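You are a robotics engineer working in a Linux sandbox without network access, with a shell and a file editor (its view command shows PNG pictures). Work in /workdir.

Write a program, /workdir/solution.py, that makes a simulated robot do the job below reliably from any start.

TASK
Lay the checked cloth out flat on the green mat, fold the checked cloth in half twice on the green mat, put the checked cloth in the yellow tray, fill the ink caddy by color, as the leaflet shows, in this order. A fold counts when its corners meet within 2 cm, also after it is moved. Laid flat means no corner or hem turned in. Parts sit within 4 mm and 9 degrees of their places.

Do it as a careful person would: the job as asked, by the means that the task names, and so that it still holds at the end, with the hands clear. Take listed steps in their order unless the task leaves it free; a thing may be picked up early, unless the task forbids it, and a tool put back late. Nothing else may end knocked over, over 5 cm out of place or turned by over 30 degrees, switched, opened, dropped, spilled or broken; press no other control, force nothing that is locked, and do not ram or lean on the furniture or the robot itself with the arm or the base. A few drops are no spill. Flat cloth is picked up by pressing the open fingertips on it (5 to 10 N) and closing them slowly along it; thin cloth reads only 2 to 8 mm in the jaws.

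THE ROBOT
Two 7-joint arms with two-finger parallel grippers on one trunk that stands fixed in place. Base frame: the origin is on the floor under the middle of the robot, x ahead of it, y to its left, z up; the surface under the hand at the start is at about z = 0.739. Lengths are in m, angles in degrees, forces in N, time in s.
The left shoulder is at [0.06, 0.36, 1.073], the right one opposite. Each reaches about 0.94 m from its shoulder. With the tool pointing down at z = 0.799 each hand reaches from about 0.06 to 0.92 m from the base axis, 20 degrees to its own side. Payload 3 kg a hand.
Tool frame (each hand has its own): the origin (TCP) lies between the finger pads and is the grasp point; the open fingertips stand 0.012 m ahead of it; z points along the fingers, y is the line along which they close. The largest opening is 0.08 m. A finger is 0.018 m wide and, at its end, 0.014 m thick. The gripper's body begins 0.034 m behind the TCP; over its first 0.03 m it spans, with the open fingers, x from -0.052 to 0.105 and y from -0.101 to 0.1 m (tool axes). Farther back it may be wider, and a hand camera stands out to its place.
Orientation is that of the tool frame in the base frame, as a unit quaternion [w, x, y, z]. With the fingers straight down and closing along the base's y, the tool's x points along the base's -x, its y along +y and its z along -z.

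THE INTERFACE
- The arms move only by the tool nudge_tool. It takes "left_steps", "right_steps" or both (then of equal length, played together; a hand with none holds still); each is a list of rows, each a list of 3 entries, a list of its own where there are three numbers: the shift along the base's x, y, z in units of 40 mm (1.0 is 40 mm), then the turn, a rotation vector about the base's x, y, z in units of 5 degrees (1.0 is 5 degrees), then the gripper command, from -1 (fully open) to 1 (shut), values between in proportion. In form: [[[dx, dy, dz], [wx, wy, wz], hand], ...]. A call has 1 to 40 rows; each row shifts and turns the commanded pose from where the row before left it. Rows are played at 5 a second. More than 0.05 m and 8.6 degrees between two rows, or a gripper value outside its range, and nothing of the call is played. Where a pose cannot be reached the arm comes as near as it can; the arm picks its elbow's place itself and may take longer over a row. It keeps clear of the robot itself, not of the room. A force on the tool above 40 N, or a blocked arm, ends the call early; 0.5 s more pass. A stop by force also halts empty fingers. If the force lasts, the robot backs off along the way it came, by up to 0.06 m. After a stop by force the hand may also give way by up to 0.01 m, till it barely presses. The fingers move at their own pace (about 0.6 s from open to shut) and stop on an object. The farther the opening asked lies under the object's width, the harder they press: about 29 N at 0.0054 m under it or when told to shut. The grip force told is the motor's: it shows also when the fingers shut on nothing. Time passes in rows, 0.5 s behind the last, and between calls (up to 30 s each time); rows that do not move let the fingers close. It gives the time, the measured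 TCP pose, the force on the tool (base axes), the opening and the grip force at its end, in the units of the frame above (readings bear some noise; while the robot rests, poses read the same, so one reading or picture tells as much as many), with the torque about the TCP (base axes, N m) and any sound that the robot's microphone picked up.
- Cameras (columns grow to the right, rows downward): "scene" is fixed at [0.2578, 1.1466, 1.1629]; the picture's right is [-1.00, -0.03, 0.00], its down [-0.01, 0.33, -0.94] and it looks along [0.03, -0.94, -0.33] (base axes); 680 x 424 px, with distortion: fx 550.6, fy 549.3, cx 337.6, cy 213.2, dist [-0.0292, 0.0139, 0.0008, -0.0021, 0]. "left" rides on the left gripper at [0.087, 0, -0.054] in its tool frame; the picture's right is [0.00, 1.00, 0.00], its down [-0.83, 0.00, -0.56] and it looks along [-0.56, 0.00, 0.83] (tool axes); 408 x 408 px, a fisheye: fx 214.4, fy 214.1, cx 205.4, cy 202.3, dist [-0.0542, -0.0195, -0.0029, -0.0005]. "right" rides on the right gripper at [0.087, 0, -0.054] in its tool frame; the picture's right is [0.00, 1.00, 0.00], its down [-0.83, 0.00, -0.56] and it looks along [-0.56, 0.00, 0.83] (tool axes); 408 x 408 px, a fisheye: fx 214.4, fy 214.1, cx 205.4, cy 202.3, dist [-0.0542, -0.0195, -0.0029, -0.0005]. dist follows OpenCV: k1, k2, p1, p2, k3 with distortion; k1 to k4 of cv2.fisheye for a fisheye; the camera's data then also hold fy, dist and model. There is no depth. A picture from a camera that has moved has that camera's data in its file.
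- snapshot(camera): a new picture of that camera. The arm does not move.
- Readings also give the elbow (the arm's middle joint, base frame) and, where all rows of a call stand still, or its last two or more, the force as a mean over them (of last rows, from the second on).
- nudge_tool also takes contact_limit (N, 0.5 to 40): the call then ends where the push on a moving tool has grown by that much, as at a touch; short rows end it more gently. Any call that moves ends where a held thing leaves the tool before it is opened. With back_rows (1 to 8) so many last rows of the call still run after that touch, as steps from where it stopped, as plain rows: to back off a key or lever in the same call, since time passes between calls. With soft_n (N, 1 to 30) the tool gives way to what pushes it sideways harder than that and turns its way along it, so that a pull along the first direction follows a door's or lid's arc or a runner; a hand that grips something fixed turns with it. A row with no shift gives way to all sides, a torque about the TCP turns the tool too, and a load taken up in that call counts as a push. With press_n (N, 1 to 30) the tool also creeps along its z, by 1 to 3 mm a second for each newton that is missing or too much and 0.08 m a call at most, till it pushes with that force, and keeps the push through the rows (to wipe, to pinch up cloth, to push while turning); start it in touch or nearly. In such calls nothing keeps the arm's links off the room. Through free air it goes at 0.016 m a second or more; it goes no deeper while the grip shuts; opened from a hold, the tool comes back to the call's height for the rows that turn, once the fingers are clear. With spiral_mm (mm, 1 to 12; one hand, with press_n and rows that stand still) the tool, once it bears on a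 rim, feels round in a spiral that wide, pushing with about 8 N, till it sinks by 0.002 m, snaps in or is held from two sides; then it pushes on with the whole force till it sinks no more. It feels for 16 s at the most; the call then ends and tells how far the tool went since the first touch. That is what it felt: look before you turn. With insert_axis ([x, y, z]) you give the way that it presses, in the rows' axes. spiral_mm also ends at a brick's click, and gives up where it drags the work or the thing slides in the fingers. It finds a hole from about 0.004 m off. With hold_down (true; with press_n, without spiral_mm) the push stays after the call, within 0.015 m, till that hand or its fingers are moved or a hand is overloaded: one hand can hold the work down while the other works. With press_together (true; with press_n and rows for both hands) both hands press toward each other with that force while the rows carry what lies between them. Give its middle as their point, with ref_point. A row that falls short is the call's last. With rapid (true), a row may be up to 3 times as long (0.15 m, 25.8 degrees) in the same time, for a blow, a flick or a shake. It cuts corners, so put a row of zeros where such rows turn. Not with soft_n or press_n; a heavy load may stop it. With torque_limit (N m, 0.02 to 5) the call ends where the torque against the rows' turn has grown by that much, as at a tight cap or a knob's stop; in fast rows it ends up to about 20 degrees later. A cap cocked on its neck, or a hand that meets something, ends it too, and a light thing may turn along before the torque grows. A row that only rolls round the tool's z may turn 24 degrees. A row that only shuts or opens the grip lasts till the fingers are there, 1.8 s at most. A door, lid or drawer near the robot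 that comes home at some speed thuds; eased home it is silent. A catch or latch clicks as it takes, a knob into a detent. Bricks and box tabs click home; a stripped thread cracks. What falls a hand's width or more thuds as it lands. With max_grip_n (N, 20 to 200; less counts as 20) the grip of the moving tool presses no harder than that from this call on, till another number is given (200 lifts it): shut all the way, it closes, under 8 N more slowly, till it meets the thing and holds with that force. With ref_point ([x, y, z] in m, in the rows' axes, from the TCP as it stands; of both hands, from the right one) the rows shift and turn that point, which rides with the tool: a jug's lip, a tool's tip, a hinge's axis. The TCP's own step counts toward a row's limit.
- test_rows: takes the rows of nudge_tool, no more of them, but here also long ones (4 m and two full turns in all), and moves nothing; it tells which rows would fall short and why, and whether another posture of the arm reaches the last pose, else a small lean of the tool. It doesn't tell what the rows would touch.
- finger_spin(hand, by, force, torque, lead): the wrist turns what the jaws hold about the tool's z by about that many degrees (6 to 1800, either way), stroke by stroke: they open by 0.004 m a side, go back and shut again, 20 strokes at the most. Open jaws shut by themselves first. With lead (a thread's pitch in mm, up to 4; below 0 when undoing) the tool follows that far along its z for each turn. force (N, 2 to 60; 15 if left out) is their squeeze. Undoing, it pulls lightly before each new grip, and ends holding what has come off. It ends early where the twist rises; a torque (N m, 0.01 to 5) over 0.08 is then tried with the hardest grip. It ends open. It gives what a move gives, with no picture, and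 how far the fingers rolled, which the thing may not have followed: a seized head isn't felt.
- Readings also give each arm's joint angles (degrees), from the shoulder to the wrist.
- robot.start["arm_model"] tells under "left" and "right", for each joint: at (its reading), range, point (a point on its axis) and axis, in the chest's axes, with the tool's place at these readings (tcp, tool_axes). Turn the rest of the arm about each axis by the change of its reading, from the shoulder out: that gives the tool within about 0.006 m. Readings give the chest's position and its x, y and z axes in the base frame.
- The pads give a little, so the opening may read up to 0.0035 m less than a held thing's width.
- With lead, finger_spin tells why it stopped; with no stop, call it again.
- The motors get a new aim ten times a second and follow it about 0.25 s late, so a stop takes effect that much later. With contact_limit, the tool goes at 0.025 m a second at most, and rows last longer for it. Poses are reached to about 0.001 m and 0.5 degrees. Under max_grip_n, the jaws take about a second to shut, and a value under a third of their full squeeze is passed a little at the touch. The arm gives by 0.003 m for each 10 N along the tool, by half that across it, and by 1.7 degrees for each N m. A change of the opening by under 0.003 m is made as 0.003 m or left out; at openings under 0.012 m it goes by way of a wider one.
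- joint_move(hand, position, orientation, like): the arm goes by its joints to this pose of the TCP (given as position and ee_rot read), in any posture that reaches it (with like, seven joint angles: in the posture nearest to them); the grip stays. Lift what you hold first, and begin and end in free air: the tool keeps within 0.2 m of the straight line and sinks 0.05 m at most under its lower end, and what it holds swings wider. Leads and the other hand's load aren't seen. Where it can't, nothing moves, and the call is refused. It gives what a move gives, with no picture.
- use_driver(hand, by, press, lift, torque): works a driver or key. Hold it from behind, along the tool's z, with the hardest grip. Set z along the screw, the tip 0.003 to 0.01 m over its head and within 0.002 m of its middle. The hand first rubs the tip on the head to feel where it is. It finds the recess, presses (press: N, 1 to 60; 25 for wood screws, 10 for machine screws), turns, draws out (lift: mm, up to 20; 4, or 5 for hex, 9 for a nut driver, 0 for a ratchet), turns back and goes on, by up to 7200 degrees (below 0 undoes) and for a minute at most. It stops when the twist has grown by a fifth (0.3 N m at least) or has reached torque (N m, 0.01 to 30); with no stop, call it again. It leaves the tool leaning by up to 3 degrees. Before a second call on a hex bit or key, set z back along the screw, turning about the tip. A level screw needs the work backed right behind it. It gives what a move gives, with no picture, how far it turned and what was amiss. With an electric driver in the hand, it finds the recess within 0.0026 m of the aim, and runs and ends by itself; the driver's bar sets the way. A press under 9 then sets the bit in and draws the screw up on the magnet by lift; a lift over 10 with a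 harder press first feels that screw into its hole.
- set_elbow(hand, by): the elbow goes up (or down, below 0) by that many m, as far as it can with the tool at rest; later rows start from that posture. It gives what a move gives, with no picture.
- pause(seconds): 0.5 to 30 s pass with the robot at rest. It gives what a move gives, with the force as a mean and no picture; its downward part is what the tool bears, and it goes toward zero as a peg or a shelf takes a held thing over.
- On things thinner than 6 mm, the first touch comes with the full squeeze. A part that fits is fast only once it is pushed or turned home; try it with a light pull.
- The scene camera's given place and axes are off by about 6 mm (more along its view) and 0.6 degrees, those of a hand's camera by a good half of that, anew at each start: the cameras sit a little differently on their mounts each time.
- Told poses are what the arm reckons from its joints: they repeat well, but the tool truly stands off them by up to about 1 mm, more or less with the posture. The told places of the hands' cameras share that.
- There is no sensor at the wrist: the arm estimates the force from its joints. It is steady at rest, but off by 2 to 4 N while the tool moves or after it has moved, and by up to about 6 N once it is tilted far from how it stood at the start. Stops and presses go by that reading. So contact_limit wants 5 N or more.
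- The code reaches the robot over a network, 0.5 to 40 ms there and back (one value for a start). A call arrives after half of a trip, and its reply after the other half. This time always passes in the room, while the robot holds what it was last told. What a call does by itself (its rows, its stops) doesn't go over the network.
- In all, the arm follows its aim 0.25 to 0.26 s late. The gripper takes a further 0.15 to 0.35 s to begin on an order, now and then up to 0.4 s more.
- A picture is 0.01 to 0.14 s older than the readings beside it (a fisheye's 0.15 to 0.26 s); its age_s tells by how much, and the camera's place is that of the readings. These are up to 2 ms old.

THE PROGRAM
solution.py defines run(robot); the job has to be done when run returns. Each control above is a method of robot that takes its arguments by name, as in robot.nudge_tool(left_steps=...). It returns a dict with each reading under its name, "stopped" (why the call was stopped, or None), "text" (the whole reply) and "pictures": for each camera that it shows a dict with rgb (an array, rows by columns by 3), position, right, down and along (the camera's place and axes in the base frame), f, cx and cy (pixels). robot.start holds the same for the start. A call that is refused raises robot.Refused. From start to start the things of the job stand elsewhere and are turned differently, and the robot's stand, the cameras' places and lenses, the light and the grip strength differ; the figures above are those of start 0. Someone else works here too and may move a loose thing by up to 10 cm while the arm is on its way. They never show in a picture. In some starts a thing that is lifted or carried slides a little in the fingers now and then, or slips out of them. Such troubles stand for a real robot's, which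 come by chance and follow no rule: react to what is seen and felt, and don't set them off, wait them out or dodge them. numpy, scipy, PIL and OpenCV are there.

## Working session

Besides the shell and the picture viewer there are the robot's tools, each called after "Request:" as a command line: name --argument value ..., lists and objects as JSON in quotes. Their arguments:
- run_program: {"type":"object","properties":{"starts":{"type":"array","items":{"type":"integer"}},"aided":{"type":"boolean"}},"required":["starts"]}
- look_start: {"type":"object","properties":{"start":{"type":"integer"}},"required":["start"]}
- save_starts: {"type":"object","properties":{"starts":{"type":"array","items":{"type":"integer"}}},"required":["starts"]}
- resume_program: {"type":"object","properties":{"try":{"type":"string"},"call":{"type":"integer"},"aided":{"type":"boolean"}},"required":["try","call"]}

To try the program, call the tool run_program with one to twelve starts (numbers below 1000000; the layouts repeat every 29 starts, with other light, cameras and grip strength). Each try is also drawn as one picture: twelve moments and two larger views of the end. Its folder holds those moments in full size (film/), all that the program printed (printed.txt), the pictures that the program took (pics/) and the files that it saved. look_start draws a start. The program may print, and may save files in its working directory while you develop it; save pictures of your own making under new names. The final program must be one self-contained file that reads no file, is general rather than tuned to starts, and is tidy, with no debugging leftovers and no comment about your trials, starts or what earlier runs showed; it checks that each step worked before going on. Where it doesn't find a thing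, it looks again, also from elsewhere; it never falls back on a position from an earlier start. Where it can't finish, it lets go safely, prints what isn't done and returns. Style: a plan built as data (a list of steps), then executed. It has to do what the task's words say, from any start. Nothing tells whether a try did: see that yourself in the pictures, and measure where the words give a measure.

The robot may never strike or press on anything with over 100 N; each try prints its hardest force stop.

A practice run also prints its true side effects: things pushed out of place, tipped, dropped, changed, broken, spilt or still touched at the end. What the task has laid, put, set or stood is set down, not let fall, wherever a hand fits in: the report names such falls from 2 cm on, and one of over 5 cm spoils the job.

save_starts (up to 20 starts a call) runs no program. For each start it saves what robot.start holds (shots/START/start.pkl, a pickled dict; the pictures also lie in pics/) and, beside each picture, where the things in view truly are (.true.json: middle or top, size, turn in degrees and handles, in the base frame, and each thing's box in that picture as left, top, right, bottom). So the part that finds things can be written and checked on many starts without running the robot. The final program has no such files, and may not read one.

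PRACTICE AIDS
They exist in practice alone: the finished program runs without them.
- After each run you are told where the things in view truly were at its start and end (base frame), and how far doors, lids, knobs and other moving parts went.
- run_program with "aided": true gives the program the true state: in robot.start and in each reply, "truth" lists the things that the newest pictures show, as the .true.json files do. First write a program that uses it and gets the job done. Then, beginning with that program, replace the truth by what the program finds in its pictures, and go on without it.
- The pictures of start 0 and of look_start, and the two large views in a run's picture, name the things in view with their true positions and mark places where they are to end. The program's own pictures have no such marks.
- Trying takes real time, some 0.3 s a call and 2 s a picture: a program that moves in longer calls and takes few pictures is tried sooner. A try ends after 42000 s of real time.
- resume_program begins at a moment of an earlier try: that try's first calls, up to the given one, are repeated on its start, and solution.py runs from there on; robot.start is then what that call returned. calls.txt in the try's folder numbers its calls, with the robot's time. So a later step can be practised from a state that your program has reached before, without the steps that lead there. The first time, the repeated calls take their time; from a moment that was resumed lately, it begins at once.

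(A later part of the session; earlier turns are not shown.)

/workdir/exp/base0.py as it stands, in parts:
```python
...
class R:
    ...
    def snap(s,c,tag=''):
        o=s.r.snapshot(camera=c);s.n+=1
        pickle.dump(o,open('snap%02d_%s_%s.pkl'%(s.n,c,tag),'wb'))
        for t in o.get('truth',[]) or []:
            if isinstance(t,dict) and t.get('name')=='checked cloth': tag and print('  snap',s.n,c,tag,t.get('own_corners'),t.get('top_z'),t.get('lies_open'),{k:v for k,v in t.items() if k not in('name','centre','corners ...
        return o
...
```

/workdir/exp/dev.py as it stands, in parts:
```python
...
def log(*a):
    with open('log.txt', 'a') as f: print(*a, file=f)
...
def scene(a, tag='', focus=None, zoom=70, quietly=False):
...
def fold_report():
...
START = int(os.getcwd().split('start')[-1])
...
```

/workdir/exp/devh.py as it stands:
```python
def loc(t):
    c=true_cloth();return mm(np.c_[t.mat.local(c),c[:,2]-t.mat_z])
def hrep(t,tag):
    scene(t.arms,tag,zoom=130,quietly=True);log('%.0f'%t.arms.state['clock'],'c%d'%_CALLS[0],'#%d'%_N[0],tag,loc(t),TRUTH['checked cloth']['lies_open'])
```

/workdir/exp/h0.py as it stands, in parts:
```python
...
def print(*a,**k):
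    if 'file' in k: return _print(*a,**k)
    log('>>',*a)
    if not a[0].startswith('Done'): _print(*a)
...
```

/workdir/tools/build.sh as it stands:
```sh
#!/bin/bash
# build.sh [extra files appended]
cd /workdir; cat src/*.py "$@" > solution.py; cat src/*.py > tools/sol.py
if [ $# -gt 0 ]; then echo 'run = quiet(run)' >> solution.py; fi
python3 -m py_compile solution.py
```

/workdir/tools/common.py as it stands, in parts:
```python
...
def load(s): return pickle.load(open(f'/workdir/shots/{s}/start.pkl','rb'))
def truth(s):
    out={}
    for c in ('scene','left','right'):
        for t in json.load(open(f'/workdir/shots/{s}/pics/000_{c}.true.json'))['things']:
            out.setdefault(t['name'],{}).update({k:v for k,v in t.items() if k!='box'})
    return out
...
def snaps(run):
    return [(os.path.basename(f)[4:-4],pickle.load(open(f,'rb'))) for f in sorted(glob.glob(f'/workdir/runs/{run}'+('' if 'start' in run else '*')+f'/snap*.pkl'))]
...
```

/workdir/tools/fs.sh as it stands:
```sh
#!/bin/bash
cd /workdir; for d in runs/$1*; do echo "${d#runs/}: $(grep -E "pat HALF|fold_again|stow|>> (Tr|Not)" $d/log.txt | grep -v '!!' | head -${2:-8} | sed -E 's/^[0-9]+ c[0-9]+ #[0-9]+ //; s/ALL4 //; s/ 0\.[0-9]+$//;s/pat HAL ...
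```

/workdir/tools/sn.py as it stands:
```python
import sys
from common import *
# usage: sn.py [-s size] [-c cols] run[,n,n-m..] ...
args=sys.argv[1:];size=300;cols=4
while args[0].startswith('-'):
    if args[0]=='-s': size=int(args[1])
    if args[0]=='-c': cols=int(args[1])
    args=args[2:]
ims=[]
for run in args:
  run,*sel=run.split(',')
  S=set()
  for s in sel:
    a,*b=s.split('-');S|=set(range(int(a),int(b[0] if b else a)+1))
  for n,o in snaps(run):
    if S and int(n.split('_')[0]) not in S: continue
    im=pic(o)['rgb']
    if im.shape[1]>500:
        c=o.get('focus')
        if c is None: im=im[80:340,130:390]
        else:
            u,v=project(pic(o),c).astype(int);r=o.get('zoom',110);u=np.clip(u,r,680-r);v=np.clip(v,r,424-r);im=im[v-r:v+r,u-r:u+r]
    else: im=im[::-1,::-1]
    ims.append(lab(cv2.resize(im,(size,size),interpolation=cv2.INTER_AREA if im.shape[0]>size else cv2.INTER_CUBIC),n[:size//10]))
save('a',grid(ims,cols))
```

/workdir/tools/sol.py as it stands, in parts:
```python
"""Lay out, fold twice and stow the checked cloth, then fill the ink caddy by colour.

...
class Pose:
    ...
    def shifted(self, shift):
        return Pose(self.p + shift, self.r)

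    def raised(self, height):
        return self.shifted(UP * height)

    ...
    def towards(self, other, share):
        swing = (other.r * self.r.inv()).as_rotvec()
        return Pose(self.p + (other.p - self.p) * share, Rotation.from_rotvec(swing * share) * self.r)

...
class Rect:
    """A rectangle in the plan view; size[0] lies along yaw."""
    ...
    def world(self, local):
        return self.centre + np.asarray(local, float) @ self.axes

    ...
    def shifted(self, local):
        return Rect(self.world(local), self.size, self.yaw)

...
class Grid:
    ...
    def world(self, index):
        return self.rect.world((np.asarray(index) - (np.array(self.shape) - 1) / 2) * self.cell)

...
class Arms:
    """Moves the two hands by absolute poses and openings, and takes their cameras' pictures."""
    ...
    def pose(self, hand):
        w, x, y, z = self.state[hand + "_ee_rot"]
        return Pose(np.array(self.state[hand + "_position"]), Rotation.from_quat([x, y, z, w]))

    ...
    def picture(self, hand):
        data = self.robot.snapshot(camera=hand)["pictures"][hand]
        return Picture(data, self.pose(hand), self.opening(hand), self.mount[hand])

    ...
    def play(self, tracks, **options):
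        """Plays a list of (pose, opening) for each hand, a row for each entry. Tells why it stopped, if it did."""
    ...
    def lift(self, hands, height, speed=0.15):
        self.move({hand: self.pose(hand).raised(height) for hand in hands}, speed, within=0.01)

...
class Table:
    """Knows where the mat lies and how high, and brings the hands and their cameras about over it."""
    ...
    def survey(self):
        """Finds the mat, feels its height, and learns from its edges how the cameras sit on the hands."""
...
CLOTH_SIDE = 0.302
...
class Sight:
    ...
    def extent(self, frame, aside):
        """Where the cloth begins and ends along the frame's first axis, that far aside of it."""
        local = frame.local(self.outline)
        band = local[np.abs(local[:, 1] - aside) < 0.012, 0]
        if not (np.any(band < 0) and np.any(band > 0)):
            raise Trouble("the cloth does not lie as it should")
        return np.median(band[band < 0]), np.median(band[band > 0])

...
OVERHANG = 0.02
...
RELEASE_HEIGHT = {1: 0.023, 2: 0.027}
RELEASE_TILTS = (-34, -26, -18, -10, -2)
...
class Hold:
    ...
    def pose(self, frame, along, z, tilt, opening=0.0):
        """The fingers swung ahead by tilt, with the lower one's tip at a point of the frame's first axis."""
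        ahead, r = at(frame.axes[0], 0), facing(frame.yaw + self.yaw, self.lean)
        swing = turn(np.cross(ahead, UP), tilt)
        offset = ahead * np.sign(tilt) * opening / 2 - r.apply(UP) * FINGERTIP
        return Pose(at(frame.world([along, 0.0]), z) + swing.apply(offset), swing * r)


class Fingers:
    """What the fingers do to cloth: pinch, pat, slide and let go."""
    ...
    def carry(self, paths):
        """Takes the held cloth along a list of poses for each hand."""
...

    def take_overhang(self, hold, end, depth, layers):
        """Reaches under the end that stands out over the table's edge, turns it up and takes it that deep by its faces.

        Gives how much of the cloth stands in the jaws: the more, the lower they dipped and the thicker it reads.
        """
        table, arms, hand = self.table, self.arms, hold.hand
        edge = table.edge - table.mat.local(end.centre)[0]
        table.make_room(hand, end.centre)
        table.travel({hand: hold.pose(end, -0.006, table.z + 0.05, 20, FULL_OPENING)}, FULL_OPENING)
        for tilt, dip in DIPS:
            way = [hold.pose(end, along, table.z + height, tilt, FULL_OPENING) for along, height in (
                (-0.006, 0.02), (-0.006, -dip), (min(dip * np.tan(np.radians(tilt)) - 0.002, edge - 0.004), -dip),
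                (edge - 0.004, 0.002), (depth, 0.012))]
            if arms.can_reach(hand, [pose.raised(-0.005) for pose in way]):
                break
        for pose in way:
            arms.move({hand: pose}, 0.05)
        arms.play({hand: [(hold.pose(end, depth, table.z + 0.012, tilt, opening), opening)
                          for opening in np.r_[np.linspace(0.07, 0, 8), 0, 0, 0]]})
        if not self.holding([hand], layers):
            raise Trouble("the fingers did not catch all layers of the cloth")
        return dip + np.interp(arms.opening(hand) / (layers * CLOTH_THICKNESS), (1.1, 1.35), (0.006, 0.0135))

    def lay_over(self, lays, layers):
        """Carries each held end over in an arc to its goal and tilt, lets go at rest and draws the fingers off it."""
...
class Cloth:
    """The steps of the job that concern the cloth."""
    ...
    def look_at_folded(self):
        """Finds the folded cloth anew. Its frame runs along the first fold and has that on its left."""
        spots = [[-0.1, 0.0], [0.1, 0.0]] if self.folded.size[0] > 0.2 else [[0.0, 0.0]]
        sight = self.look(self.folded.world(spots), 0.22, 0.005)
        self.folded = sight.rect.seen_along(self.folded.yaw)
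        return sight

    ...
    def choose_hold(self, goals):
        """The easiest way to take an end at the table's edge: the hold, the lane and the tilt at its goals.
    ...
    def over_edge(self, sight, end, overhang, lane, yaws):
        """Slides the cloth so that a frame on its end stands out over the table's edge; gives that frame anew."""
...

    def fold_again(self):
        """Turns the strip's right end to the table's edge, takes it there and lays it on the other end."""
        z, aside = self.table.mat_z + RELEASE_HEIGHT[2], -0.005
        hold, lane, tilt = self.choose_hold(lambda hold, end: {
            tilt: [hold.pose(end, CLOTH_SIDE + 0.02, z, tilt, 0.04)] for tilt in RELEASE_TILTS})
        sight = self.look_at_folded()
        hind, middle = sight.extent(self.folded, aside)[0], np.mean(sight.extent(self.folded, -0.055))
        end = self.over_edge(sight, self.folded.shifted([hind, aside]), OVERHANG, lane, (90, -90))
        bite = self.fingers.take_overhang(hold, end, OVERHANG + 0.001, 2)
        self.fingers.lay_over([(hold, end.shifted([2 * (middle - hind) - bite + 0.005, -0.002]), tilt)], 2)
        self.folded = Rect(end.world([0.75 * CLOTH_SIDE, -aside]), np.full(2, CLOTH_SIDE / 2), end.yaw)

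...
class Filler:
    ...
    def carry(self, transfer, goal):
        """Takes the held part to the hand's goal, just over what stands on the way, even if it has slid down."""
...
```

View /workdir/v/a.png

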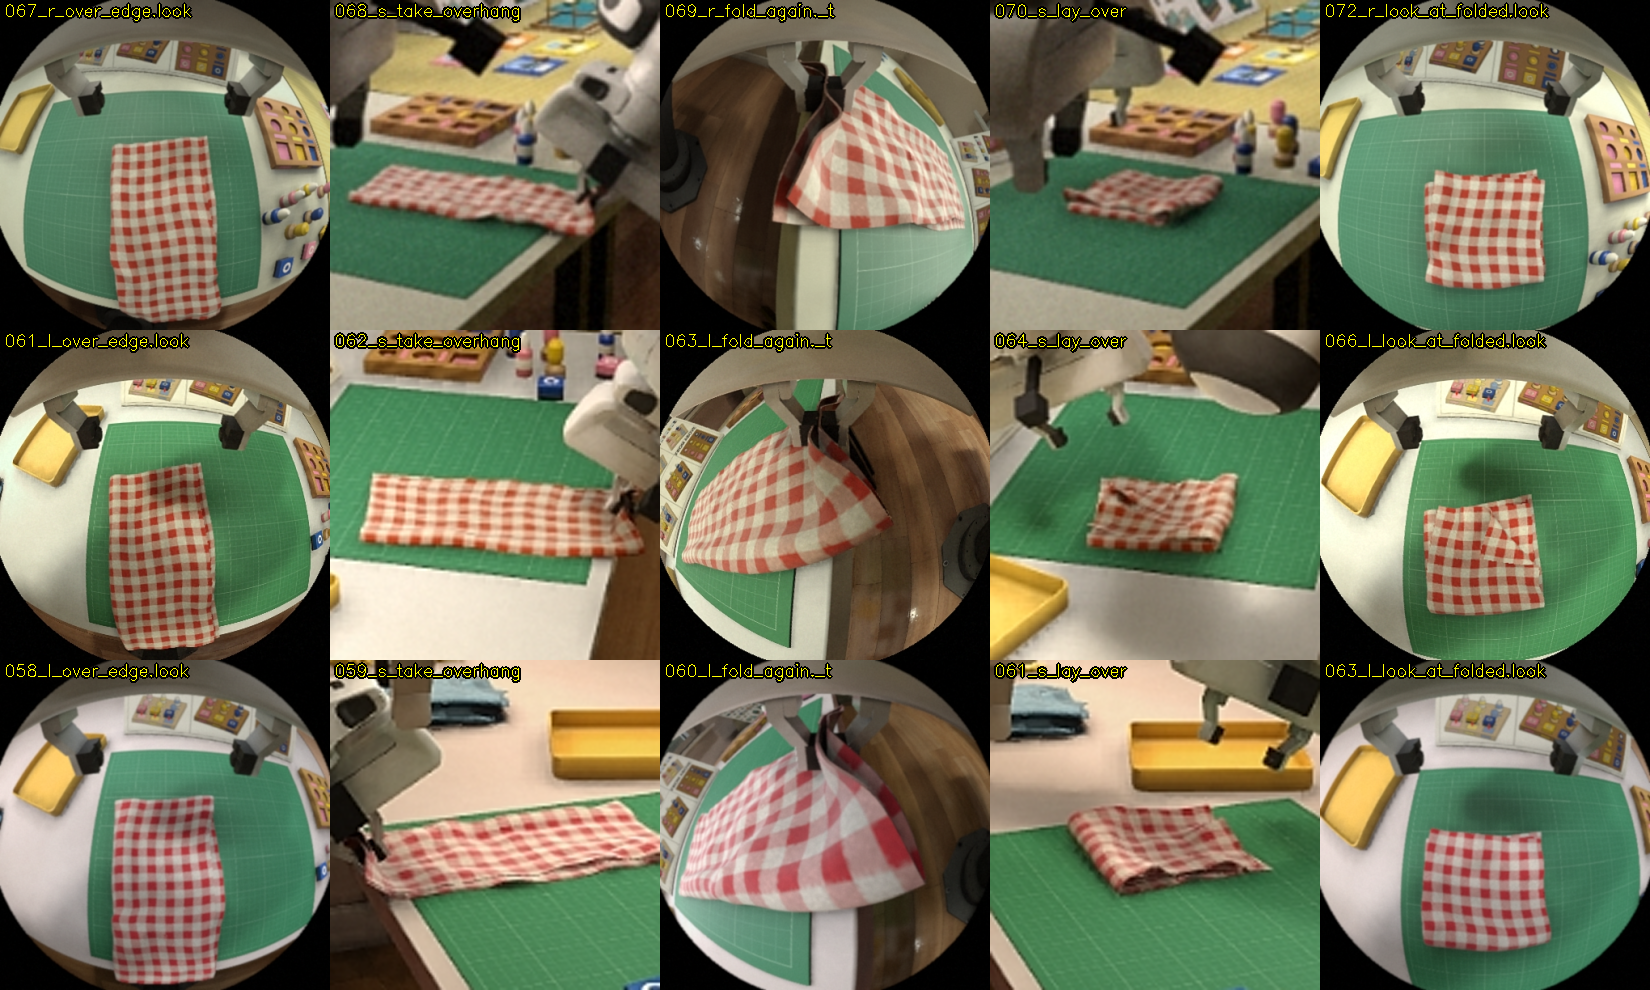

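```bash
cd /workdir/tools && cat > g1.py <<'EOF'
import sys,re
from common import *
for run in sys.argv[1:]:
  print('==',run)
  on=False
  for n,o in snaps(run):
    T={x['name']:x for x in o.get('truth') or []}
    if o.get('table'): c,s,yaw,z=o['table']
    if 'take_overhang' in n: on=True
    if '_s_' in n and 'checked cloth' in T:
        a=np.radians(yaw);R=np.array([[np.cos(a),np.sin(a),0],[-np.sin(a),np.cos(a),0],[0,0,1]])
        C=(np.array(T['checked cloth']['own_corners'])-np.r_[c,z])@R.T
        line='%-22s'%n+str((C*1000).round().astype(int).tolist()).replace(' ','')
        if on and last: print(last);last=None
        if on: print(line)
        else: last=line
        if 'fold_again' in n: break
EOF
python3 g1.py 185_start44 185_start33 185_start410; python3 -c "
from common import *
o=snaps('185_start44')[60][1]
print([x for x in o['truth'] if 'cloth' in x['name']])"
```

```text
== 185_start44
053_s_square_up       [[80,180,3],[-220,176,0],[-220,-111,2],[72,-111,1]]
056_s_take_overhang   [[80,180,2],[-213,172,24],[-220,-111,2],[72,-111,1]]
058_s_take_overhang   [[80,180,3],[-213,172,24],[-210,-109,23],[72,-111,1]]
060_s_lay_over        [[80,181,1],[67,178,3],[67,-109,3],[72,-111,1]]
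061_s_pat             [[75,182,1],[62,179,3],[58,-112,3],[65,-113,1]]
066_s_slide           [[76,-125,1],[71,-114,3],[-213,-135,-1],[-213,-142,-2]]
068_s_take_overhang   [[76,-125,1],[71,-114,3],[-216,-130,13],[-218,-137,4]]
070_s_lay_over        [[76,-125,1],[71,-115,3],[64,-124,7],[59,-133,6]]
071_s_fold_again      [[76,-125,1],[71,-115,3],[64,-124,7],[59,-133,6]]
== 185_start33
047_s_square_up       [[72,187,2],[-224,178,-3],[-218,-120,-7],[77,-106,1]]
050_s_take_overhang   [[69,190,2],[-214,171,27],[-218,-120,-7],[78,-105,1]]
052_s_take_overhang   [[69,190,2],[-214,171,27],[-213,-118,24],[78,-105,1]]
054_s_lay_over        [[73,193,1],[64,188,3],[66,-110,3],[76,-106,1]]
055_s_pat             [[71,192,1],[62,187,3],[61,-110,3],[72,-107,1]]
060_s_slide           [[82,31,1],[75,40,3],[-216,16,0],[-211,6,-1]]
062_s_take_overhang   [[82,31,1],[75,40,3],[-219,20,15],[-218,11,5]]
064_s_lay_over        [[82,30,1],[76,40,3],[66,37,4],[-4,102,6]]
065_s_fold_again      [[82,30,1],[76,40,3],[66,37,4],[-4,102,6]]
== 185_start410
044_s_square_up       [[-225,182,1],[-224,-118,-3],[75,-119,5],[73,175,5]]
047_s_take_overhang   [[-215,178,33],[-225,-117,-3],[73,-118,5],[69,177,5]]
049_s_take_overhang   [[-215,178,33],[-217,-111,34],[69,-121,5],[68,176,4]]
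051_s_lay_over        [[72,176,3],[75,-120,5],[75,-121,4],[66,174,2]]
052_s_pat             [[62,172,3],[68,-121,5],[69,-123,3],[55,170,2]]
057_s_slide           [[73,22,3],[-221,23,-3],[-222,21,-5],[70,28,2]]
059_s_take_overhang   [[72,21,3],[-222,25,23],[-222,23,21],[69,28,2]]
061_s_lay_over        [[72,21,4],[66,27,6],[62,24,7],[70,28,2]]
062_s_fold_again      [[72,21,4],[66,27,6],[62,24,7],[70,28,2]]
[{'name': 'checked cloth', 'centre': [0.682, -0.071, 0.751], 'corners': [[0.751, 0.085, 0.749], [0.601, 0.065, 0.749], [0.612, -0.214, 0.749], [0.761, -0.21, 0.749]], 'top_z': 0.766, 'own_corners': [[0.751, 0.085, 0.749], [0.739, 0.081, 0.751], [0.754, -0.209, 0.751], [0.761, -0.21, 0.749]], 'lies_open': 0.5}]
```

```bash
cd /workdir/tools && python3 -c "
from common import *
for s in range(29):
    T=truth(s);m=T['green mat'];c=T.get('checked cloth',{})
    print(s,m['top'],m['yaw'],c.get('centre'),c.get('lies_open'))
"; cd ..; grep -v -E 'survey|sight|slide' runs/168_start20/log.txt | cut -c1-150 | head -40;  grep -v -E 'survey|sight|slide' runs/169_start49/log.txt | cut -c1-150 | head -30
```

```text
0 [0.433, 0.11, 0.741] -91.0 [0.328, 0.424, 0.734] 0.89
1 [0.493, 0.154, 0.735] -87.0 [0.368, 0.483, 0.728] 0.88
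2 [0.653, 0.005, 0.743] -84.0 [0.51, 0.307, 0.736] 0.86
3 [0.689, -0.094, 0.739] -97.0 [0.618, 0.273, 0.731] 0.86
4 [0.61, -0.038, 0.744] -83.0 [0.459, 0.283, 0.761] 0.25
5 [0.449, -0.013, 0.742] -96.0 [0.365, 0.325, 0.732] 0.83
6 [0.51, -0.067, 0.746] -91.0 [0.413, 0.317, 0.746] 0.85
7 [0.715, -0.021, 0.743] -94.0 [0.627, 0.322, 0.735] 0.86
8 [0.494, 0.043, 0.746] -88.0 [0.363, 0.378, 0.737] 0.84
9 [0.583, 0.126, 0.75] -89.0 [0.47, 0.434, 0.748] 0.84
10 [0.503, 0.151, 0.75] -86.0 [0.359, 0.494, 0.74] 0.84
11 [0.561, 0.062, 0.734] -90.0 [0.451, 0.392, 0.727] 0.9
12 [0.54, 0.103, 0.746] -93.0 [0.441, 0.434, 0.738] 0.85
13 [0.602, 0.009, 0.749] -96.0 [0.529, 0.363, 0.742] 0.88
14 [0.558, 0.054, 0.738] -84.0 [0.408, 0.373, 0.73] 0.84
15 [0.688, -0.1, 0.749] -86.0 [0.547, 0.201, 0.765] 0.26
16 [0.641, 0.022, 0.747] -91.0 [0.544, 0.34, 0.742] 0.91
17 [0.549, 0.167, 0.739] -89.0 [0.431, 0.513, 0.731] 0.85
18 [0.49, -0.018, 0.746] -94.0 [0.402, 0.341, 0.739] 0.86
19 [0.485, 0.057, 0.75] -92.0 [0.389, 0.403, 0.744] 0.89
20 [0.472, -0.456, 0.747] -86.0 [0.365, -0.148, 0.772] 0.22
21 [0.689, -0.038, 0.74] -84.0 [0.543, 0.29, 0.733] 0.86
22 [0.638, -0.007, 0.747] -94.0 [0.555, 0.382, 0.74] 0.84
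23 [0.659, 0.003, 0.741] -94.0 [0.569, 0.365, 0.735] 0.84
24 [0.578, 0.161, 0.737] -90.0 [0.474, 0.545, 0.732] 0.86
25 [0.544, 0.116, 0.745] -93.0 [0.455, 0.471, 0.741] 0.81
26 [0.545, 0.117, 0.746] -84.0 [0.394, 0.458, 0.737] 0.85
27 [0.503, 0.004, 0.744] -86.0 [0.368, 0.375, 0.742] 0.84
28 [0.681, -0.002, 0.741] -89.0 [0.561, 0.33, 0.733] 0.86
>> Done: find the mat and the table's edge
80 c42 #13 ROUND comb [[52,79,1],[-167,100,15],[-38,75,1],[117,18,1]] 0.38
   !! 107.8 _w.comb.drag stopped in row 8 (right hand): the force on the tool passed its limit at 67 N (the readings are from after the
   !! 109.6 _w.comb.drag stopped in row 7 (right hand): the force on the tool passed its limit at 42 N (the readings are from after the
116 c59 #16 ROUND comb [[8,-63,1],[-38,136,12],[-66,40,1],[-39,-129,1]] 0.44
   !! 146.2 _w.comb.drag stopped in row 6 (right hand): the force on the tool passed its limit at 75 N (the readings are from after the
   !! 147.7 _w.comb.drag stopped in row 5 (right hand): the force on the tool passed its limit at 68 N (the readings are from after the
   !! 149.1 _w.comb.drag stopped in row 5 (right hand): the force on the tool passed its limit at 60 N (the readings are from after the
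   !! 150.9 _w.comb.drag stopped in row 7 (right hand): the force on the tool passed its limit at 96 N (the readings are from after the
   !! 152.4 _w.comb.drag stopped in row 5 (right hand): the force on the tool passed its limit at 61 N (the readings are from after the
   !! 153.9 _w.comb.drag stopped in row 6 (right hand): the force on the tool passed its limit at 47 N (the readings are from after the
159 c81 #19 ROUND comb [[8,-90,1],[85,68,11],[-59,41,1],[-51,-146,1]] 0.43
   !! 186.3 _w.comb.drag stopped in row 5 (right hand): the force on the tool passed its limit at 61 N (the readings are from after the
   !! 187.7 _w.comb.drag stopped in row 5 (right hand): the force on the tool passed its limit at 48 N (the readings are from after the
   !! 189.3 _w.comb.drag stopped in row 6 (right hand): the force on the tool passed its limit at 41 N (the readings are from after the
   !! 191.2 _w.comb.drag stopped in row 7 (right hand): the force on the tool passed its limit at 48 N (the readings are from after the
197 c100 #22 ROUND comb [[-8,-83,1],[125,36,10],[-19,53,1],[-51,-150,1]] 0.44
   !! 223.0 _w.comb.drag stopped in row 7 (right hand): the force on the tool passed its limit at 60 N (the readings are from after the
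   !! 224.8 _w.comb.drag stopped in row 7 (right hand): the force on the tool passed its limit at 49 N (the readings are from after the
231 c116 #25 ROUND comb [[16,-72,1],[138,44,11],[-3,56,1],[-50,-141,1]] 0.41
   !! 256.9 _w.comb.drag stopped in row 7 (right hand): the force on the tool passed its limit at 62 N (the readings are from after the
   !! 258.5 _w.comb.drag stopped in row 6 (right hand): the force on the tool passed its limit at 62 N (the readings are from after the
   !! 260.2 _w.comb.drag stopped in row 6 (right hand): the force on the tool passed its limit at 64 N (the readings are from after the
   !! 261.8 _w.comb.drag stopped in row 6 (right hand): the force on the tool passed its limit at 56 N (the readings are from after the
   !! 263.8 _w.comb.drag stopped in row 8 (right hand): the force on the tool passed its limit at 62 N (the readings are from after the
269 c135 #28 ROUND comb [[-132,-32,1],[101,-62,11],[78,83,1],[-204,18,-1]] 0.55
   !! 297.7 _w.comb.drag stopped in row 8 (right hand): the force on the tool passed its limit at 75 N (the readings are from after the
   !! 298.3 _w.comb.drag stopped in row 1 (right hand): the force on the tool passed its limit at 46 N (the readings are from after the
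   !! 300.2 _w.comb.drag stopped in row 8 (right hand): the force on the tool passed its limit at 45 N (the readings are from after the
306 c153 #31 ROUND comb [[-158,-95,1],[34,-164,11],[122,-37,1],[-155,0,1]] 0.51
   !! 332.6 _w.comb.drag stopped in row 6 (right hand): the force on the tool passed its limit at 54 N (the readings are from after the
   !! 334.4 _w.comb.drag stopped in row 7 (right hand): the force on the tool passed its limit at 47 N (the readings are from after the
   !! 336.2 _w.comb.drag stopped in row 7 (right hand): the force on the tool passed its limit at 49 N (the readings are from after the
342 c171 #34 ROUND comb [[-168,-30,7],[1,-173,11],[119,-84,1],[-108,10,1]] 0.51
>> Trouble: the cloth does not open out
   !! 371.1 _w.comb.drag stopped in row 5 (right hand): the force on the tool passed its limit at 56 N (the readings are from after the
   !! 372.5 _w.comb.drag stopped in row 5 (right hand): the force on the tool passed its limit at 102 N (the readings are from after th
   !! 373.1 _w.comb.drag stopped in row 1 (right hand): the force on the tool passed its limit at 63 N (the readings are from after the
   !! 374.4 _w.comb.drag stopped in row 5 (right hand): the force on the tool passed its limit at 73 N (the readings are from after the
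   !! 375.8 _w.comb.drag stopped in row 5 (right hand): the force on the tool passed its limit at 48 N (the readings are from after the
>> Done: find the mat and the table's edge
89 c43 #13 ROUND comb [[54,-5,1],[-14,-22,2],[-9,-38,1],[101,-109,10]] 0.28
131 c58 #16 ROUND comb [[57,-105,1],[23,-29,2],[11,-33,1],[-60,-147,22]] 0.3
172 c73 #19 ROUND comb [[-88,-86,4],[28,-66,1],[18,-50,1],[-107,36,20]] 0.36
212 c88 #22 ROUND comb [[-166,-41,9],[6,-96,1],[20,-79,1],[88,58,12]] 0.48
254 c103 #25 ROUND comb [[37,111,9],[-181,-46,15],[-24,-75,1],[113,-157,18]] 0.64
   !! 285.9 _w.comb.drag stopped in row 9 (right hand): the force on the tool passed its limit at 55 N (the readings are from after the
   !! 287.9 _w.comb.drag stopped in row 8 (right hand): the force on the tool passed its limit at 68 N (the readings are from after the
   !! 289.7 _w.comb.drag stopped in row 7 (right hand): the force on the tool passed its limit at 59 N (the readings are from after the
   !! 291.9 _w.comb.drag stopped in row 9 (right hand): the force on the tool passed its limit at 56 N (the readings are from after the
293 c122 #28 ROUND comb [[-43,44,9],[-225,-104,-58],[-104,-142,1],[35,-213,17]] 0.58
   !! 321.1 _w.comb.drag stopped in row 10 (right hand): the force on the tool passed its limit at 56 N (the readings are from after th
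   !! 322.8 _w.comb.drag stopped in row 6 (right hand): the force on the tool passed its limit at 51 N (the readings are from after the
   !! 324.9 _w.comb.drag stopped in row 9 (right hand): the force on the tool passed its limit at 59 N (the readings are from after the
   !! 326.4 _w.comb.drag stopped in row 5 (right hand): the force on the tool passed its limit at 46 N (the readings are from after the
328 c140 #31 ROUND comb [[0,27,10],[-222,-24,-59],[-135,-124,1],[-44,-250,11]] 0.58
   !! 355.6 _w.comb.drag stopped in row 11 (right hand): the force on the tool passed its limit at 55 N (the readings are from after th
   !! 357.4 _w.comb.drag stopped in row 7 (right hand): the force on the tool passed its limit at 54 N (the readings are from after the
   !! 359.3 _w.comb.drag stopped in row 7 (right hand): the force on the tool passed its limit at 54 N (the readings are from after the
   !! 361.3 _w.comb.drag stopped in row 8 (right hand): the force on the tool passed its limit at 54 N (the readings are from after the
363 c158 #34 ROUND comb [[61,-11,8],[-211,29,12],[-120,-115,1],[-70,-259,17]] 0.65
>> Trouble: the cloth does not open out
   !! 395.8 _w.comb.drag stopped in row 10 (right hand): the force on the tool passed its limit at 47 N (the readings are from after th
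   !! 397.4 _w.comb.drag stopped in row 6 (right hand): the force on the tool passed its limit at 60 N (the readings are from after the
   !! 398.9 _w.comb.drag stopped in row 5 (right hand): the force on the tool passed its limit at 58 N (the readings are from after the
   !! 400.5 _w.comb.drag stopped in row 6 (right hand): the force on the tool passed its limit at 58 N (the readings are from after the
402 c184 #41 ROUND comb [[55,-31,9],[-214,37,12],[-135,-113,1],[-90,-250,24]] 0.64
443 c200 #44 ROUND comb [[233,-36,5],[-27,48,15],[49,-97,1],[57,-239,25]] 0.62
   !! 467.8 _w.comb.drag stopped in row 11 (right hand): the force on the tool passed its limit at 60 N (the readings are from after th
   !! 469.8 _w.comb.drag stopped in row 8 (right hand): the force on the tool passed its limit at 50 N (the readings are from after the
```

```bash
cd /workdir && for r in 178 179 180; do tools/fs.sh $r 4 | cut -c1-200; done; diff <(sed -n '/^class Cloth/,/^# -----/p' runs/180_start*17/solution.py 2>/dev/null | head -300) <(sed -n '/^class Cloth/,/^# -----/p' final_181.py.txt | head -300) | head -40; grep -h PLEAT_LEAD\ = runs/17[6-9]*/solution.py runs/18[01]*/solution.py | uniq -c
```

```text
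178_start400: H (6,6,-2 -5,-2,-1) top 9|Q HALF (6,-6,-2 -2,5,-3) top 13
178_start401: H (11,2,-2 1,0,-1) top 14|Q HALF (2,-11,-2 1,-2,-1) top 14
178_start402: H (10,7,-2 -3,-3,-1) top 9|Q HALF (7,-10,-2 -2,3,-3) top 12
178_start403: H (7,4,-1 -2,-2,0) top 12|Q HALF (4,-7,-1 -2,2,-3) top 13
178_start406: H (10,2,-2 -2,-4,-1) top 11|Q HALF (2,-10,-2 -2,2,-4) top 12
178_start407: H (11,2,-2 1,-1,-2) top 12|Q HALF (2,-11,-2 -1,-1,-3) top 12
178_start408: H (10,4,-2 3,1,-1) top 14|Q HALF (3,-9,-2 2,-3,-2) top 14
178_start411: H (9,3,-2 0,-2,-2) top 14|Q HALF (2,-9,-2 -2,0,-2) top 14
178_start415: H (8,5,-1 -5,-2,0) top 10|Q HALF (5,-8,-1 -1,5,-3) top 12
178_start417: H (8,7,-2 -8,-8,-1) top 8|Q HALF (8,-7,-2 -6,7,-8) top 8
178_start418: H (8,4,-2 -4,-2,-1) top 7|Q HALF (5,-8,-2 -2,3,-3) top 10
178_start423: H (11,4,-2 6,1,-1) top 12|Q HALF (4,-11,-2 1,-6,-1) top 12
179_start408: H (10,4,-2 -2,-1,-1) top 13|Q 11 (3,3,-1 -5,8,-6 -1,-3,-7) top 29
179_start417: H (9,5,-2 -7,-8,-2) top 7|Q 22 (-1,-2,-3 12,-3,-4 17,-12,-6) top 21
180_start400: H (8,6,-2 -3,0,-1) top 9|Q 11 (5,-2,-2 1,4,-5 7,-4,-7) top 23
180_start401: H (13,4,-2 3,2,0) top 14|Q 14 (6,6,-1 5,9,-5 9,-4,-7) top 30
180_start402: H (9,5,-2 -5,-3,-1) top 9|Q 12 (6,-1,-2 1,5,-4 7,-5,-6) top 22
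180_start403: H (9,4,-1 -2,-2,0) top 11|Q 10 (4,3,-2 2,5,-5 6,-5,-6) top 24
180_start406: H (9,3,-2 -1,-2,-1) top 12|Q 11 (4,1,-2 3,3,-5 6,-6,-7) top 24
180_start407: H (10,5,-2 2,1,-2) top 10|Q 12 (4,6,0 -5,10,-4 0,0,-6) top 25
180_start411: H (8,3,-2 -2,-1,-1) top 14|Q 9 (3,1,0 -3,7,-4 0,-1,-6) top 26
180_start414: H (8,6,-2 -5,-4,-1) top 8|Q 12 (4,2,-3 4,2,-5 9,-5,-7) top 22
180_start415: H (8,4,-1 -6,-3,0) top 11|Q 10 (4,0,-2 4,4,-5 8,-3,-6) top 23
180_start418: H (4,7,-2 -5,-3,-1) top 7|Q 14 (5,2,-2 -7,-4,-4 0,-8,-6) top 22
180_start420: H (5,4,-2 1,0,-2) top 14|Q 9 (2,3,-1 2,5,-5 5,-2,-7) top 27
180_start423: H (9,3,-2 3,-1,-2) top 13|Q 10 (2,5,-1 0,7,-5 2,-3,-7) top 27
0a1,290
> class Cloth:
>     """The steps of the job that concern the cloth."""
>     SPOTS = ((-0.07, 0.34), (-0.05, 0.0), (-0.07, 0.55), (-0.07, -0.25))
>     TRAY_SPOTS = ((0.15, 0.34), (0.05, 0.42), (0.22, 0.48), (0.1, 0.2))
> 
>     def __init__(self, table):
>         self.table, self.arms, self.fingers = table, table.arms, Fingers(table)
>         self.middle = self.folded = self.tray = None
>         self.laundry_edge = -np.inf
>         self.creased = False
> 
>     def look(self, spots, height=0.22, thickness=0.002, hand=None):
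>         hand = hand or self.table.nearer_hand(np.mean(spots, 0))
>         return Sight(self.table, [self.table.look_at(hand, xy, height, self.table.mat.yaw) for xy in spots], thickness)
> 
>     def find(self):
>         """Looks for the loose cloth where it should be or is likely to be, until it is seen from right above."""
>         mat = self.table.mat
>         for spot in ([] if self.middle is None else [self.middle]) + list(mat.world(self.SPOTS)):
>             with suppress(Trouble):
>                 for _ in range(3):
>                     sight = self.look([spot + 0.02 * mat.axes[0]], 0.3)
>                     self.middle = sight.middle
>                     if np.linalg.norm(sight.middle - spot) < 0.07:
>                         return sight
>                     spot = sight.middle
>         raise Trouble("the cloth is not to be seen")
> 
>     def look_at_mat(self):
>         return self.look(self.table.mat.world(HOME + [[-0.04, 0.0], [0.06, 0.0]]), 0.27)
> 
>     def lies_on_mat(self, sight, size, slack, corner_gap):
>         """Whether the cloth lies on the mat as a full rectangle of about that size."""
>         return (np.abs(np.sort(sight.rect.size) - size).max() < slack and sight.corner_gaps().max() < corner_gap
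>                 and self.table.mat.inset(sight.outline).min() > 0)
> 
>     def is_flat(self):
>         """Cloth that has been crumpled keeps its creases, and lies a little smaller for them."""
>         shrinkage = 0.007 * self.creased
     46 PLEAT_LEAD = {"left": -0.001, "right": 0.002}
     12 PLEAT_LEAD = {"left": -0.0025, "right": 0.001}
```

```bash
cd /workdir && grep -l -i "aside" exp/e*.py | tr '\n' ' '; echo; for d in $(ls runs | awk -F_ '!s[$1]++'); do f=runs/$d/solution.py; [ -f $f ] && echo "$d $(sed -n '/def fold_again/,/def find_tray/p' $f | grep -m1 -E 'aside *(=|,)' | sed 's/^ *//' | cut -c1-100)"; done | awk '{k=$0; sub(/^[^ ]* /,"",k); if(k!=p) print; p=k}'; for f in $(grep -l -i "aside" exp/e[4-9]?.py); do echo "-- $f: $(grep -i -m2 aside $f | cut -c1-170)"; done
```

```text
exp/e22.py exp/e23.py exp/e24.py exp/e44.py exp/e45.py exp/e55.py exp/e74.py 
085_start17 def take_at_edge(self, hand, sight, piece, aside, r):
089_start0 table, mat, fingers, aside = self.table, self.table.mat, self.fingers, ASIDE
093_start1 table, mat, fingers, aside = self.table, self.table.mat, self.fingers, -0.005
100_start0 table, mat, fingers, aside = self.table, self.table.mat, self.fingers, ASIDE
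103_start4 table, fingers, aside = self.table, self.fingers, -0.005
169_start15 z, aside = self.table.mat_z + RELEASE_HEIGHT[2], -0.005
-- exp/e44.py: ASIDE=-0.005;SHIFT=-0.004;ARC=0.11
-- exp/e45.py: ASIDE=-0.005;SHIFT=0.0;ARC=0.11
-- exp/e55.py:         table, fingers, aside = self.table, self.fingers, -0.005
        hind, front = sight.extent(self.folded, aside)
-- exp/e74.py:     aside = {hand: 0.086 * SIDE[hand] for hand in HANDS}
    upright = {hand: table.leaning(hand, lane.world([[x, aside[hand]] for x in (-0.1, 0.1)]), lane.yaw - 90 * SIDE[hand], 10.0) for hand in HANDS}
```

```bash
cd /workdir && cat exp/e91.py; grep -E ' pat | slide ' runs/179_start417/log.txt runs/179_start408/log.txt runs/180_start418/log.txt | cut -c1-100; sed -n 214,218p runs/185_start33/calls.txt
```

```text
INFO={}
def _lay(self, lays, layers):
    arms, t, z = self.arms, self.table, self.table.mat_z + RELEASE_HEIGHT[layers]
    ends = {hold.hand: hold.pose(goal, 0.0, z, tilt) for hold, goal, tilt in lays}
    hold, goal, tilt = lays[0]
    def note(tag):
        scene(arms, tag, quietly=True); c = TRUTH['checked cloth']
        pickle.dump(dict(INFO, c=dict(c), goal=(goal.centre, goal.yaw), tilt=tilt, hand=hold.hand, hold=(hold.yaw,hold.lean), n=_N[0], opening=arms.opening(hold.hand), mat_z=t.mat_z), open(tag + '.pkl', 'wb'))
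    note('taken')
    self.carry({hand: [arms.pose(hand).towards(end, share).raised(0.09 * np.sin(np.pi * share))
                       for share in np.sin(np.linspace(0.1, np.pi / 2, 28)) ** 2] for hand, end in ends.items()})
    note('pre'); arms.picture(hold.hand)
    arms.play({hand: [(end, 0.012)] * 4 for hand, end in ends.items()})
    note('pre2'); arms.picture(hold.hand)
    arms.play({hold.hand: [(hold.pose(goal, opening, z, tilt, opening), opening)
                           for opening in np.linspace(0.012, 0.06, 11).repeat(2)] for hold, goal, tilt in lays})
    arms.lift([hold.hand for hold, _, _ in lays], 0.05)
    note('post'); arms.picture(hold.hand)
Fingers.lay_over = _lay
_oe91 = Cloth.over_edge
def _o91(self, sight, end, *a):
    INFO['ext'] = {y: sight.extent(self.folded, y) for y in (-0.055, -0.03, -0.005, 0.03, 0.055)}
    INFO['strip'] = (self.folded.centre, self.folded.size, self.folded.yaw); INFO['c0'] = dict(TRUTH['checked cloth'])
    e = _oe91(self, sight, end, *a); INFO['end'] = (e.centre, e.yaw); INFO['c1'] = dict(TRUTH['checked cloth']); INFO['edge'] = self.table.edge - self.table.mat.local(e.centre)[0]
    return e
Cloth.over_edge = _o91
_to91 = Fingers.take_overhang
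def _k91(self, *a):
    INFO['bite'] = b = _to91(self, *a); return b
Fingers.take_overhang = _k91
def run(robot):
    execute(make_plan(robot)[:4], (Trouble, robot.Refused))
runs/179_start417/log.txt:62 c40 #13 slide sides [302, 302, 302, 301] top 2 1.0
runs/179_start417/log.txt:83 c56 #17 slide 11.8 sides [304, 303, 303, 302] top 2 1.0
runs/179_start417/log.txt:148 c91 #26 pat HALF [[9,5,-2],[-7,-8,-2]] top 7 0.52
runs/179_start417/log.txt:179 c108 #31 slide HALF [[5,-9,-2],[-6,7,-8]] top 7 0.52
runs/179_start408/log.txt:66 c42 #13 slide sides [303, 301, 299, 302] top 5 1.0
runs/179_start408/log.txt:90 c59 #17 slide sides [304, 301, 300, 302] top 5 1.0
runs/179_start408/log.txt:159 c95 #26 pat HALF [[10,4,-2],[-2,-1,-1]] top 13 0.53
runs/179_start408/log.txt:195 c113 #31 slide HALF [[4,-9,-2],[-1,0,-2]] top 13 0.52
runs/180_start418/log.txt:64 c40 #13 slide sides [290, 302, 299, 301] top 3 1.0
runs/180_start418/log.txt:85 c56 #17 slide 11.5 11.8 sides [303, 303, 299, 301] top 3 1.0
runs/180_start418/log.txt:157 c92 #26 pat HALF [[4,7,-2],[-5,-3,-1]] top 7 0.52
runs/180_start418/log.txt:187 c109 #31 slide HALF [[7,-4,-2],[-2,5,-5]] top 12 0.52
214 373.1 s nudge_tool
215 381.2 s nudge_tool
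216 381.2 s snapshot
217 383.0 s nudge_tool
218 384.5 s nudge_tool
```

```bash
cd /workdir && cat > exp/h1.py <<'EOF'
import json
V={}
def nextv():
    import fcntl
    with open('/workdir/exp/q.json','r+') as f:
        fcntl.flock(f,fcntl.LOCK_EX);q=json.load(f);v=q[str(START)].pop(0);f.seek(0);f.truncate();json.dump(q,f)
    V.update(v);log('V',v)
def _lay(self, lays, layers):
    arms, t, z = self.arms, self.table, self.table.mat_z + V.get('z',RELEASE_HEIGHT[layers])
    ends = {hold.hand: hold.pose(goal, 0.0, z, tilt) for hold, goal, tilt in lays}
    hold, goal, tilt = lays[0]
    self.carry({hand: [arms.pose(hand).towards(end, share).raised(V.get('arc',0.09) * np.sin(np.pi * share))
                       for share in np.sin(np.linspace(0.1, np.pi / 2, 28)) ** 2] for hand, end in ends.items()})
    hrep(t,'pre'); arms.picture(hold.hand)
    arms.play({hand: [(end, 0.012)] * 4 for hand, end in ends.items()})
    arms.play({hold.hand: [(hold.pose(goal, opening, z, tilt, opening), opening)
                           for opening in np.linspace(0.012, 0.06, 11).repeat(2)] for hold, goal, tilt in lays})
    arms.lift([hold.hand for hold, _, _ in lays], 0.05)
    hrep(t,'post');log('RES',fold_report())
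Fingers.lay_over = _lay
def _fa(self):
    z, aside = self.table.mat_z + RELEASE_HEIGHT[2], V.get('aside',-0.005)
    hold, lane, tilt = self.choose_hold(lambda hold, end: {
        tilt: [hold.pose(end, CLOTH_SIDE + 0.02, z, tilt, 0.04)] for tilt in RELEASE_TILTS})
    lane=min(lane,0.095+aside)
    sight = self.look_at_folded()
    hind, middle = sight.extent(self.folded, aside)[0], np.mean(sight.extent(self.folded, -0.055))
    end = self.over_edge(sight, self.folded.shifted([hind, aside]), OVERHANG, lane, (90, -90))
    bite = self.fingers.take_overhang(hold, end, OVERHANG + 0.001, 2)
    self.fingers.lay_over([(hold, end.shifted([2 * (middle - hind) - bite + 0.005, -0.002]), tilt)], 2)
    self.folded = Rect(end.world([0.75 * CLOTH_SIDE, -aside]), np.full(2, CLOTH_SIDE / 2), end.yaw)
Cloth.fold_again=_fa
def run(robot):
    nextv();a=Arms(robot);t=Table(a);t.survey();c=Cloth(t);m=t.mat
    scene(a);c.folded=Rect(np.array(TRUTH['checked cloth']['centre'][:2]),np.array([1,0.5])*CLOTH_SIDE,m.yaw+90)
    c.fold_again();c.look_at_folded()
EOF
tools/build.sh exp/dev.py exp/devc.py exp/devh.py exp/h1.py; echo '{"33":[{"aside":-0.035}],"44":[{"aside":-0.035}],"417":[{"aside":-0.035}],"408":[{"aside":-0.035}]}' > exp/q.json
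```

```text
(no output)
```

Request:
resume_program --try "185_start33" --call 216 --aided true

```text
start 33: the program ran to its end; ended at 464 s after 49 calls; force stops 0; side effects: none; picture: runs/186_start33/film.png
truly, at the start (base frame, m): checked cloth middle [0.459, 0.283, 0.761], its own corners [[0.43, 0.4, 0.743], [0.415, 0.201, 0.745], [0.528, 0.315, 0.743], [0.445, 0.331, 0.752]], 25% lying open; green mat top [0.61, -0.038, 0.744], turned -83.0 degrees; yellow tray top [0.729, 0.317, 0.746], turned -102.0 degrees; pink ink cube middle [0.5, -0.355, 0.753], turned -6.0 degrees; pink dauber middle [0.592, -0.385, 0.768], turned -74.0 degrees; pink ink refill middle [0.61, -0.32, 0.772], turned -174.0 degrees; yellow ink cube middle [0.474, -0.425, 0.753], turned 15.0 degrees; yellow dauber middle [0.569, -0.329, 0.768], turned -80.0 degrees; yellow ink refill middle [0.499, -0.478, 0.772], turned 162.0 degrees; blue ink cube middle [0.558, -0.269, 0.753], turned 104.0 degrees; blue dauber middle [0.641, -0.384, 0.768], turned 95.0 degrees; blue ink refill middle [0.518, -0.402, 0.772], turned 6.0 degrees; oak ink caddy middle [0.744, -0.349, 0.753], turned -83.0 degrees; yellow tray middle [0.729, 0.317, 0.756], turned -102.0 degrees; ink caddy leaflet middle [0.929, -0.032, 0.875], turned -89.0 degrees
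truly, at the end (base frame, m): checked cloth middle [0.593, 0.05, 0.75], its own corners [[0.688, -0.007, 0.745], [0.681, 0.002, 0.747], [0.677, -0.003, 0.748], [0.665, -0.018, 0.747]], 27% lying open; green mat top [0.61, -0.038, 0.744], turned -83.0 degrees; yellow tray top [0.729, 0.317, 0.746], turned -102.0 degrees; pink ink cube middle [0.5, -0.355, 0.753], turned -6.0 degrees; pink dauber middle [0.592, -0.385, 0.768], turned -74.0 degrees; pink ink refill middle [0.61, -0.32, 0.772], turned -174.0 degrees; yellow ink cube middle [0.474, -0.425, 0.753], turned 15.0 degrees; yellow dauber middle [0.569, -0.329, 0.768], turned -80.0 degrees; yellow ink refill middle [0.499, -0.478, 0.772], turned 162.0 degrees; blue ink cube middle [0.558, -0.269, 0.753], turned 104.0 degrees; blue dauber middle [0.641, -0.384, 0.768], turned 95.0 degrees; blue ink refill middle [0.518, -0.402, 0.772], turned 6.0 degrees; ink caddy leaflet middle [0.929, -0.032, 0.875], turned -89.0 degrees; yellow tray middle [0.729, 0.317, 0.756], turned -102.0 degrees; oak ink caddy middle [0.744, -0.349, 0.753], turned -83.0 degrees
```

Request:
resume_program --try "179_start417" --call 91 --aided true

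```text
start 417: the program ran to its end; ended at 213 s after 38 calls; force stops 0; side effects: none; picture: runs/187_start417/film.png
truly, at the start (base frame, m): checked cloth middle [0.451, 0.392, 0.727], its own corners [[0.341, 0.535, 0.66], [0.342, 0.234, 0.686], [0.607, 0.255, 0.735], [0.579, 0.556, 0.733]], 90% lying open; green mat top [0.561, 0.062, 0.734], turned -90.0 degrees; yellow tray top [0.708, 0.434, 0.736], turned -95.0 degrees; pink ink cube middle [0.409, -0.253, 0.742], turned -110.0 degrees; pink dauber middle [0.539, -0.321, 0.758], turned -89.0 degrees; pink ink refill middle [0.546, -0.223, 0.762], turned -165.0 degrees; yellow ink cube middle [0.428, -0.386, 0.742], turned -45.0 degrees; yellow dauber middle [0.524, -0.156, 0.759], turned 158.0 degrees; yellow ink refill middle [0.519, -0.278, 0.762], turned -167.0 degrees; blue ink cube middle [0.468, -0.154, 0.744], turned -49.0 degrees; blue dauber middle [0.49, -0.22, 0.758], turned -7.0 degrees; blue ink refill middle [0.426, -0.324, 0.762], turned 34.0 degrees; oak ink caddy middle [0.658, -0.263, 0.743], turned -90.0 degrees; yellow tray middle [0.708, 0.434, 0.746], turned -95.0 degrees; ink caddy leaflet middle [0.903, 0.0, 0.865], turned -94.0 degrees
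truly, at the end (base frame, m): checked cloth middle [0.554, 0.092, 0.739], its own corners [[0.638, 0.021, 0.735], [0.63, 0.032, 0.743], [0.63, 0.027, 0.738], [0.633, 0.031, 0.737]], 27% lying open; green mat top [0.561, 0.062, 0.734], turned -90.0 degrees; yellow tray top [0.708, 0.434, 0.736], turned -95.0 degrees; pink ink cube middle [0.409, -0.253, 0.742], turned -110.0 degrees; pink dauber middle [0.539, -0.321, 0.758], turned -89.0 degrees; pink ink refill middle [0.546, -0.223, 0.762], turned -165.0 degrees; yellow ink cube middle [0.428, -0.386, 0.742], turned -45.0 degrees; yellow dauber middle [0.524, -0.156, 0.759], turned 158.0 degrees; yellow ink refill middle [0.519, -0.278, 0.762], turned -167.0 degrees; blue ink cube middle [0.468, -0.154, 0.744], turned -49.0 degrees; blue dauber middle [0.49, -0.22, 0.758], turned -7.0 degrees; blue ink refill middle [0.426, -0.324, 0.762], turned 34.0 degrees; ink caddy leaflet middle [0.903, 0.0, 0.865], turned -94.0 degrees; yellow tray middle [0.708, 0.434, 0.746], turned -95.0 degrees; oak ink caddy middle [0.658, -0.263, 0.743], turned -90.0 degrees
```

```bash
cd /workdir; grep -h -E 'V |pre|post|RES|take_over' runs/18[67]*/log.txt | cut -c1-130; cd tools; python3 sn.py -s 330 -c 5 186,7-13 187,7-13
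```

```text
V {'aside': -0.035}
446 c39 #8 take_overhang 2.6 HALF [[6,-10,-2],[-6,-11,-11]] top 27 0.5
452 c42 #10 pre [[80,22,1],[74,32,3],[54,29,41],[46,17,39]] 0.26
460 c47 #12 post [[80,22,1],[74,32,3],[70,27,4],[56,14,3]] 0.27
RES ALL4 26 [[-5,-4,1],[-18,-18,0],[6,-10,-2]] x682
V {'aside': -0.035}
195 c28 #6 take_overhang 2.6 HALF [[4,-9,-2],[-5,8,1]] top 26 0.51
202 c31 #8 pre [[77,-41,1],[55,-26,48],[54,-33,41],[72,-31,3]] 0.27
209 c36 #10 post [[77,-41,1],[69,-30,9],[69,-35,4],[72,-31,3]] 0.27
RES ALL4 16 [[0,-5,-5],[3,-1,-6],[8,-11,-8]] x638
```

```bash
cd /workdir/tools; python3 sn.py -s 400 -c 4 186,9-11,13 187,7-9,11
```

```text
(no output)
```

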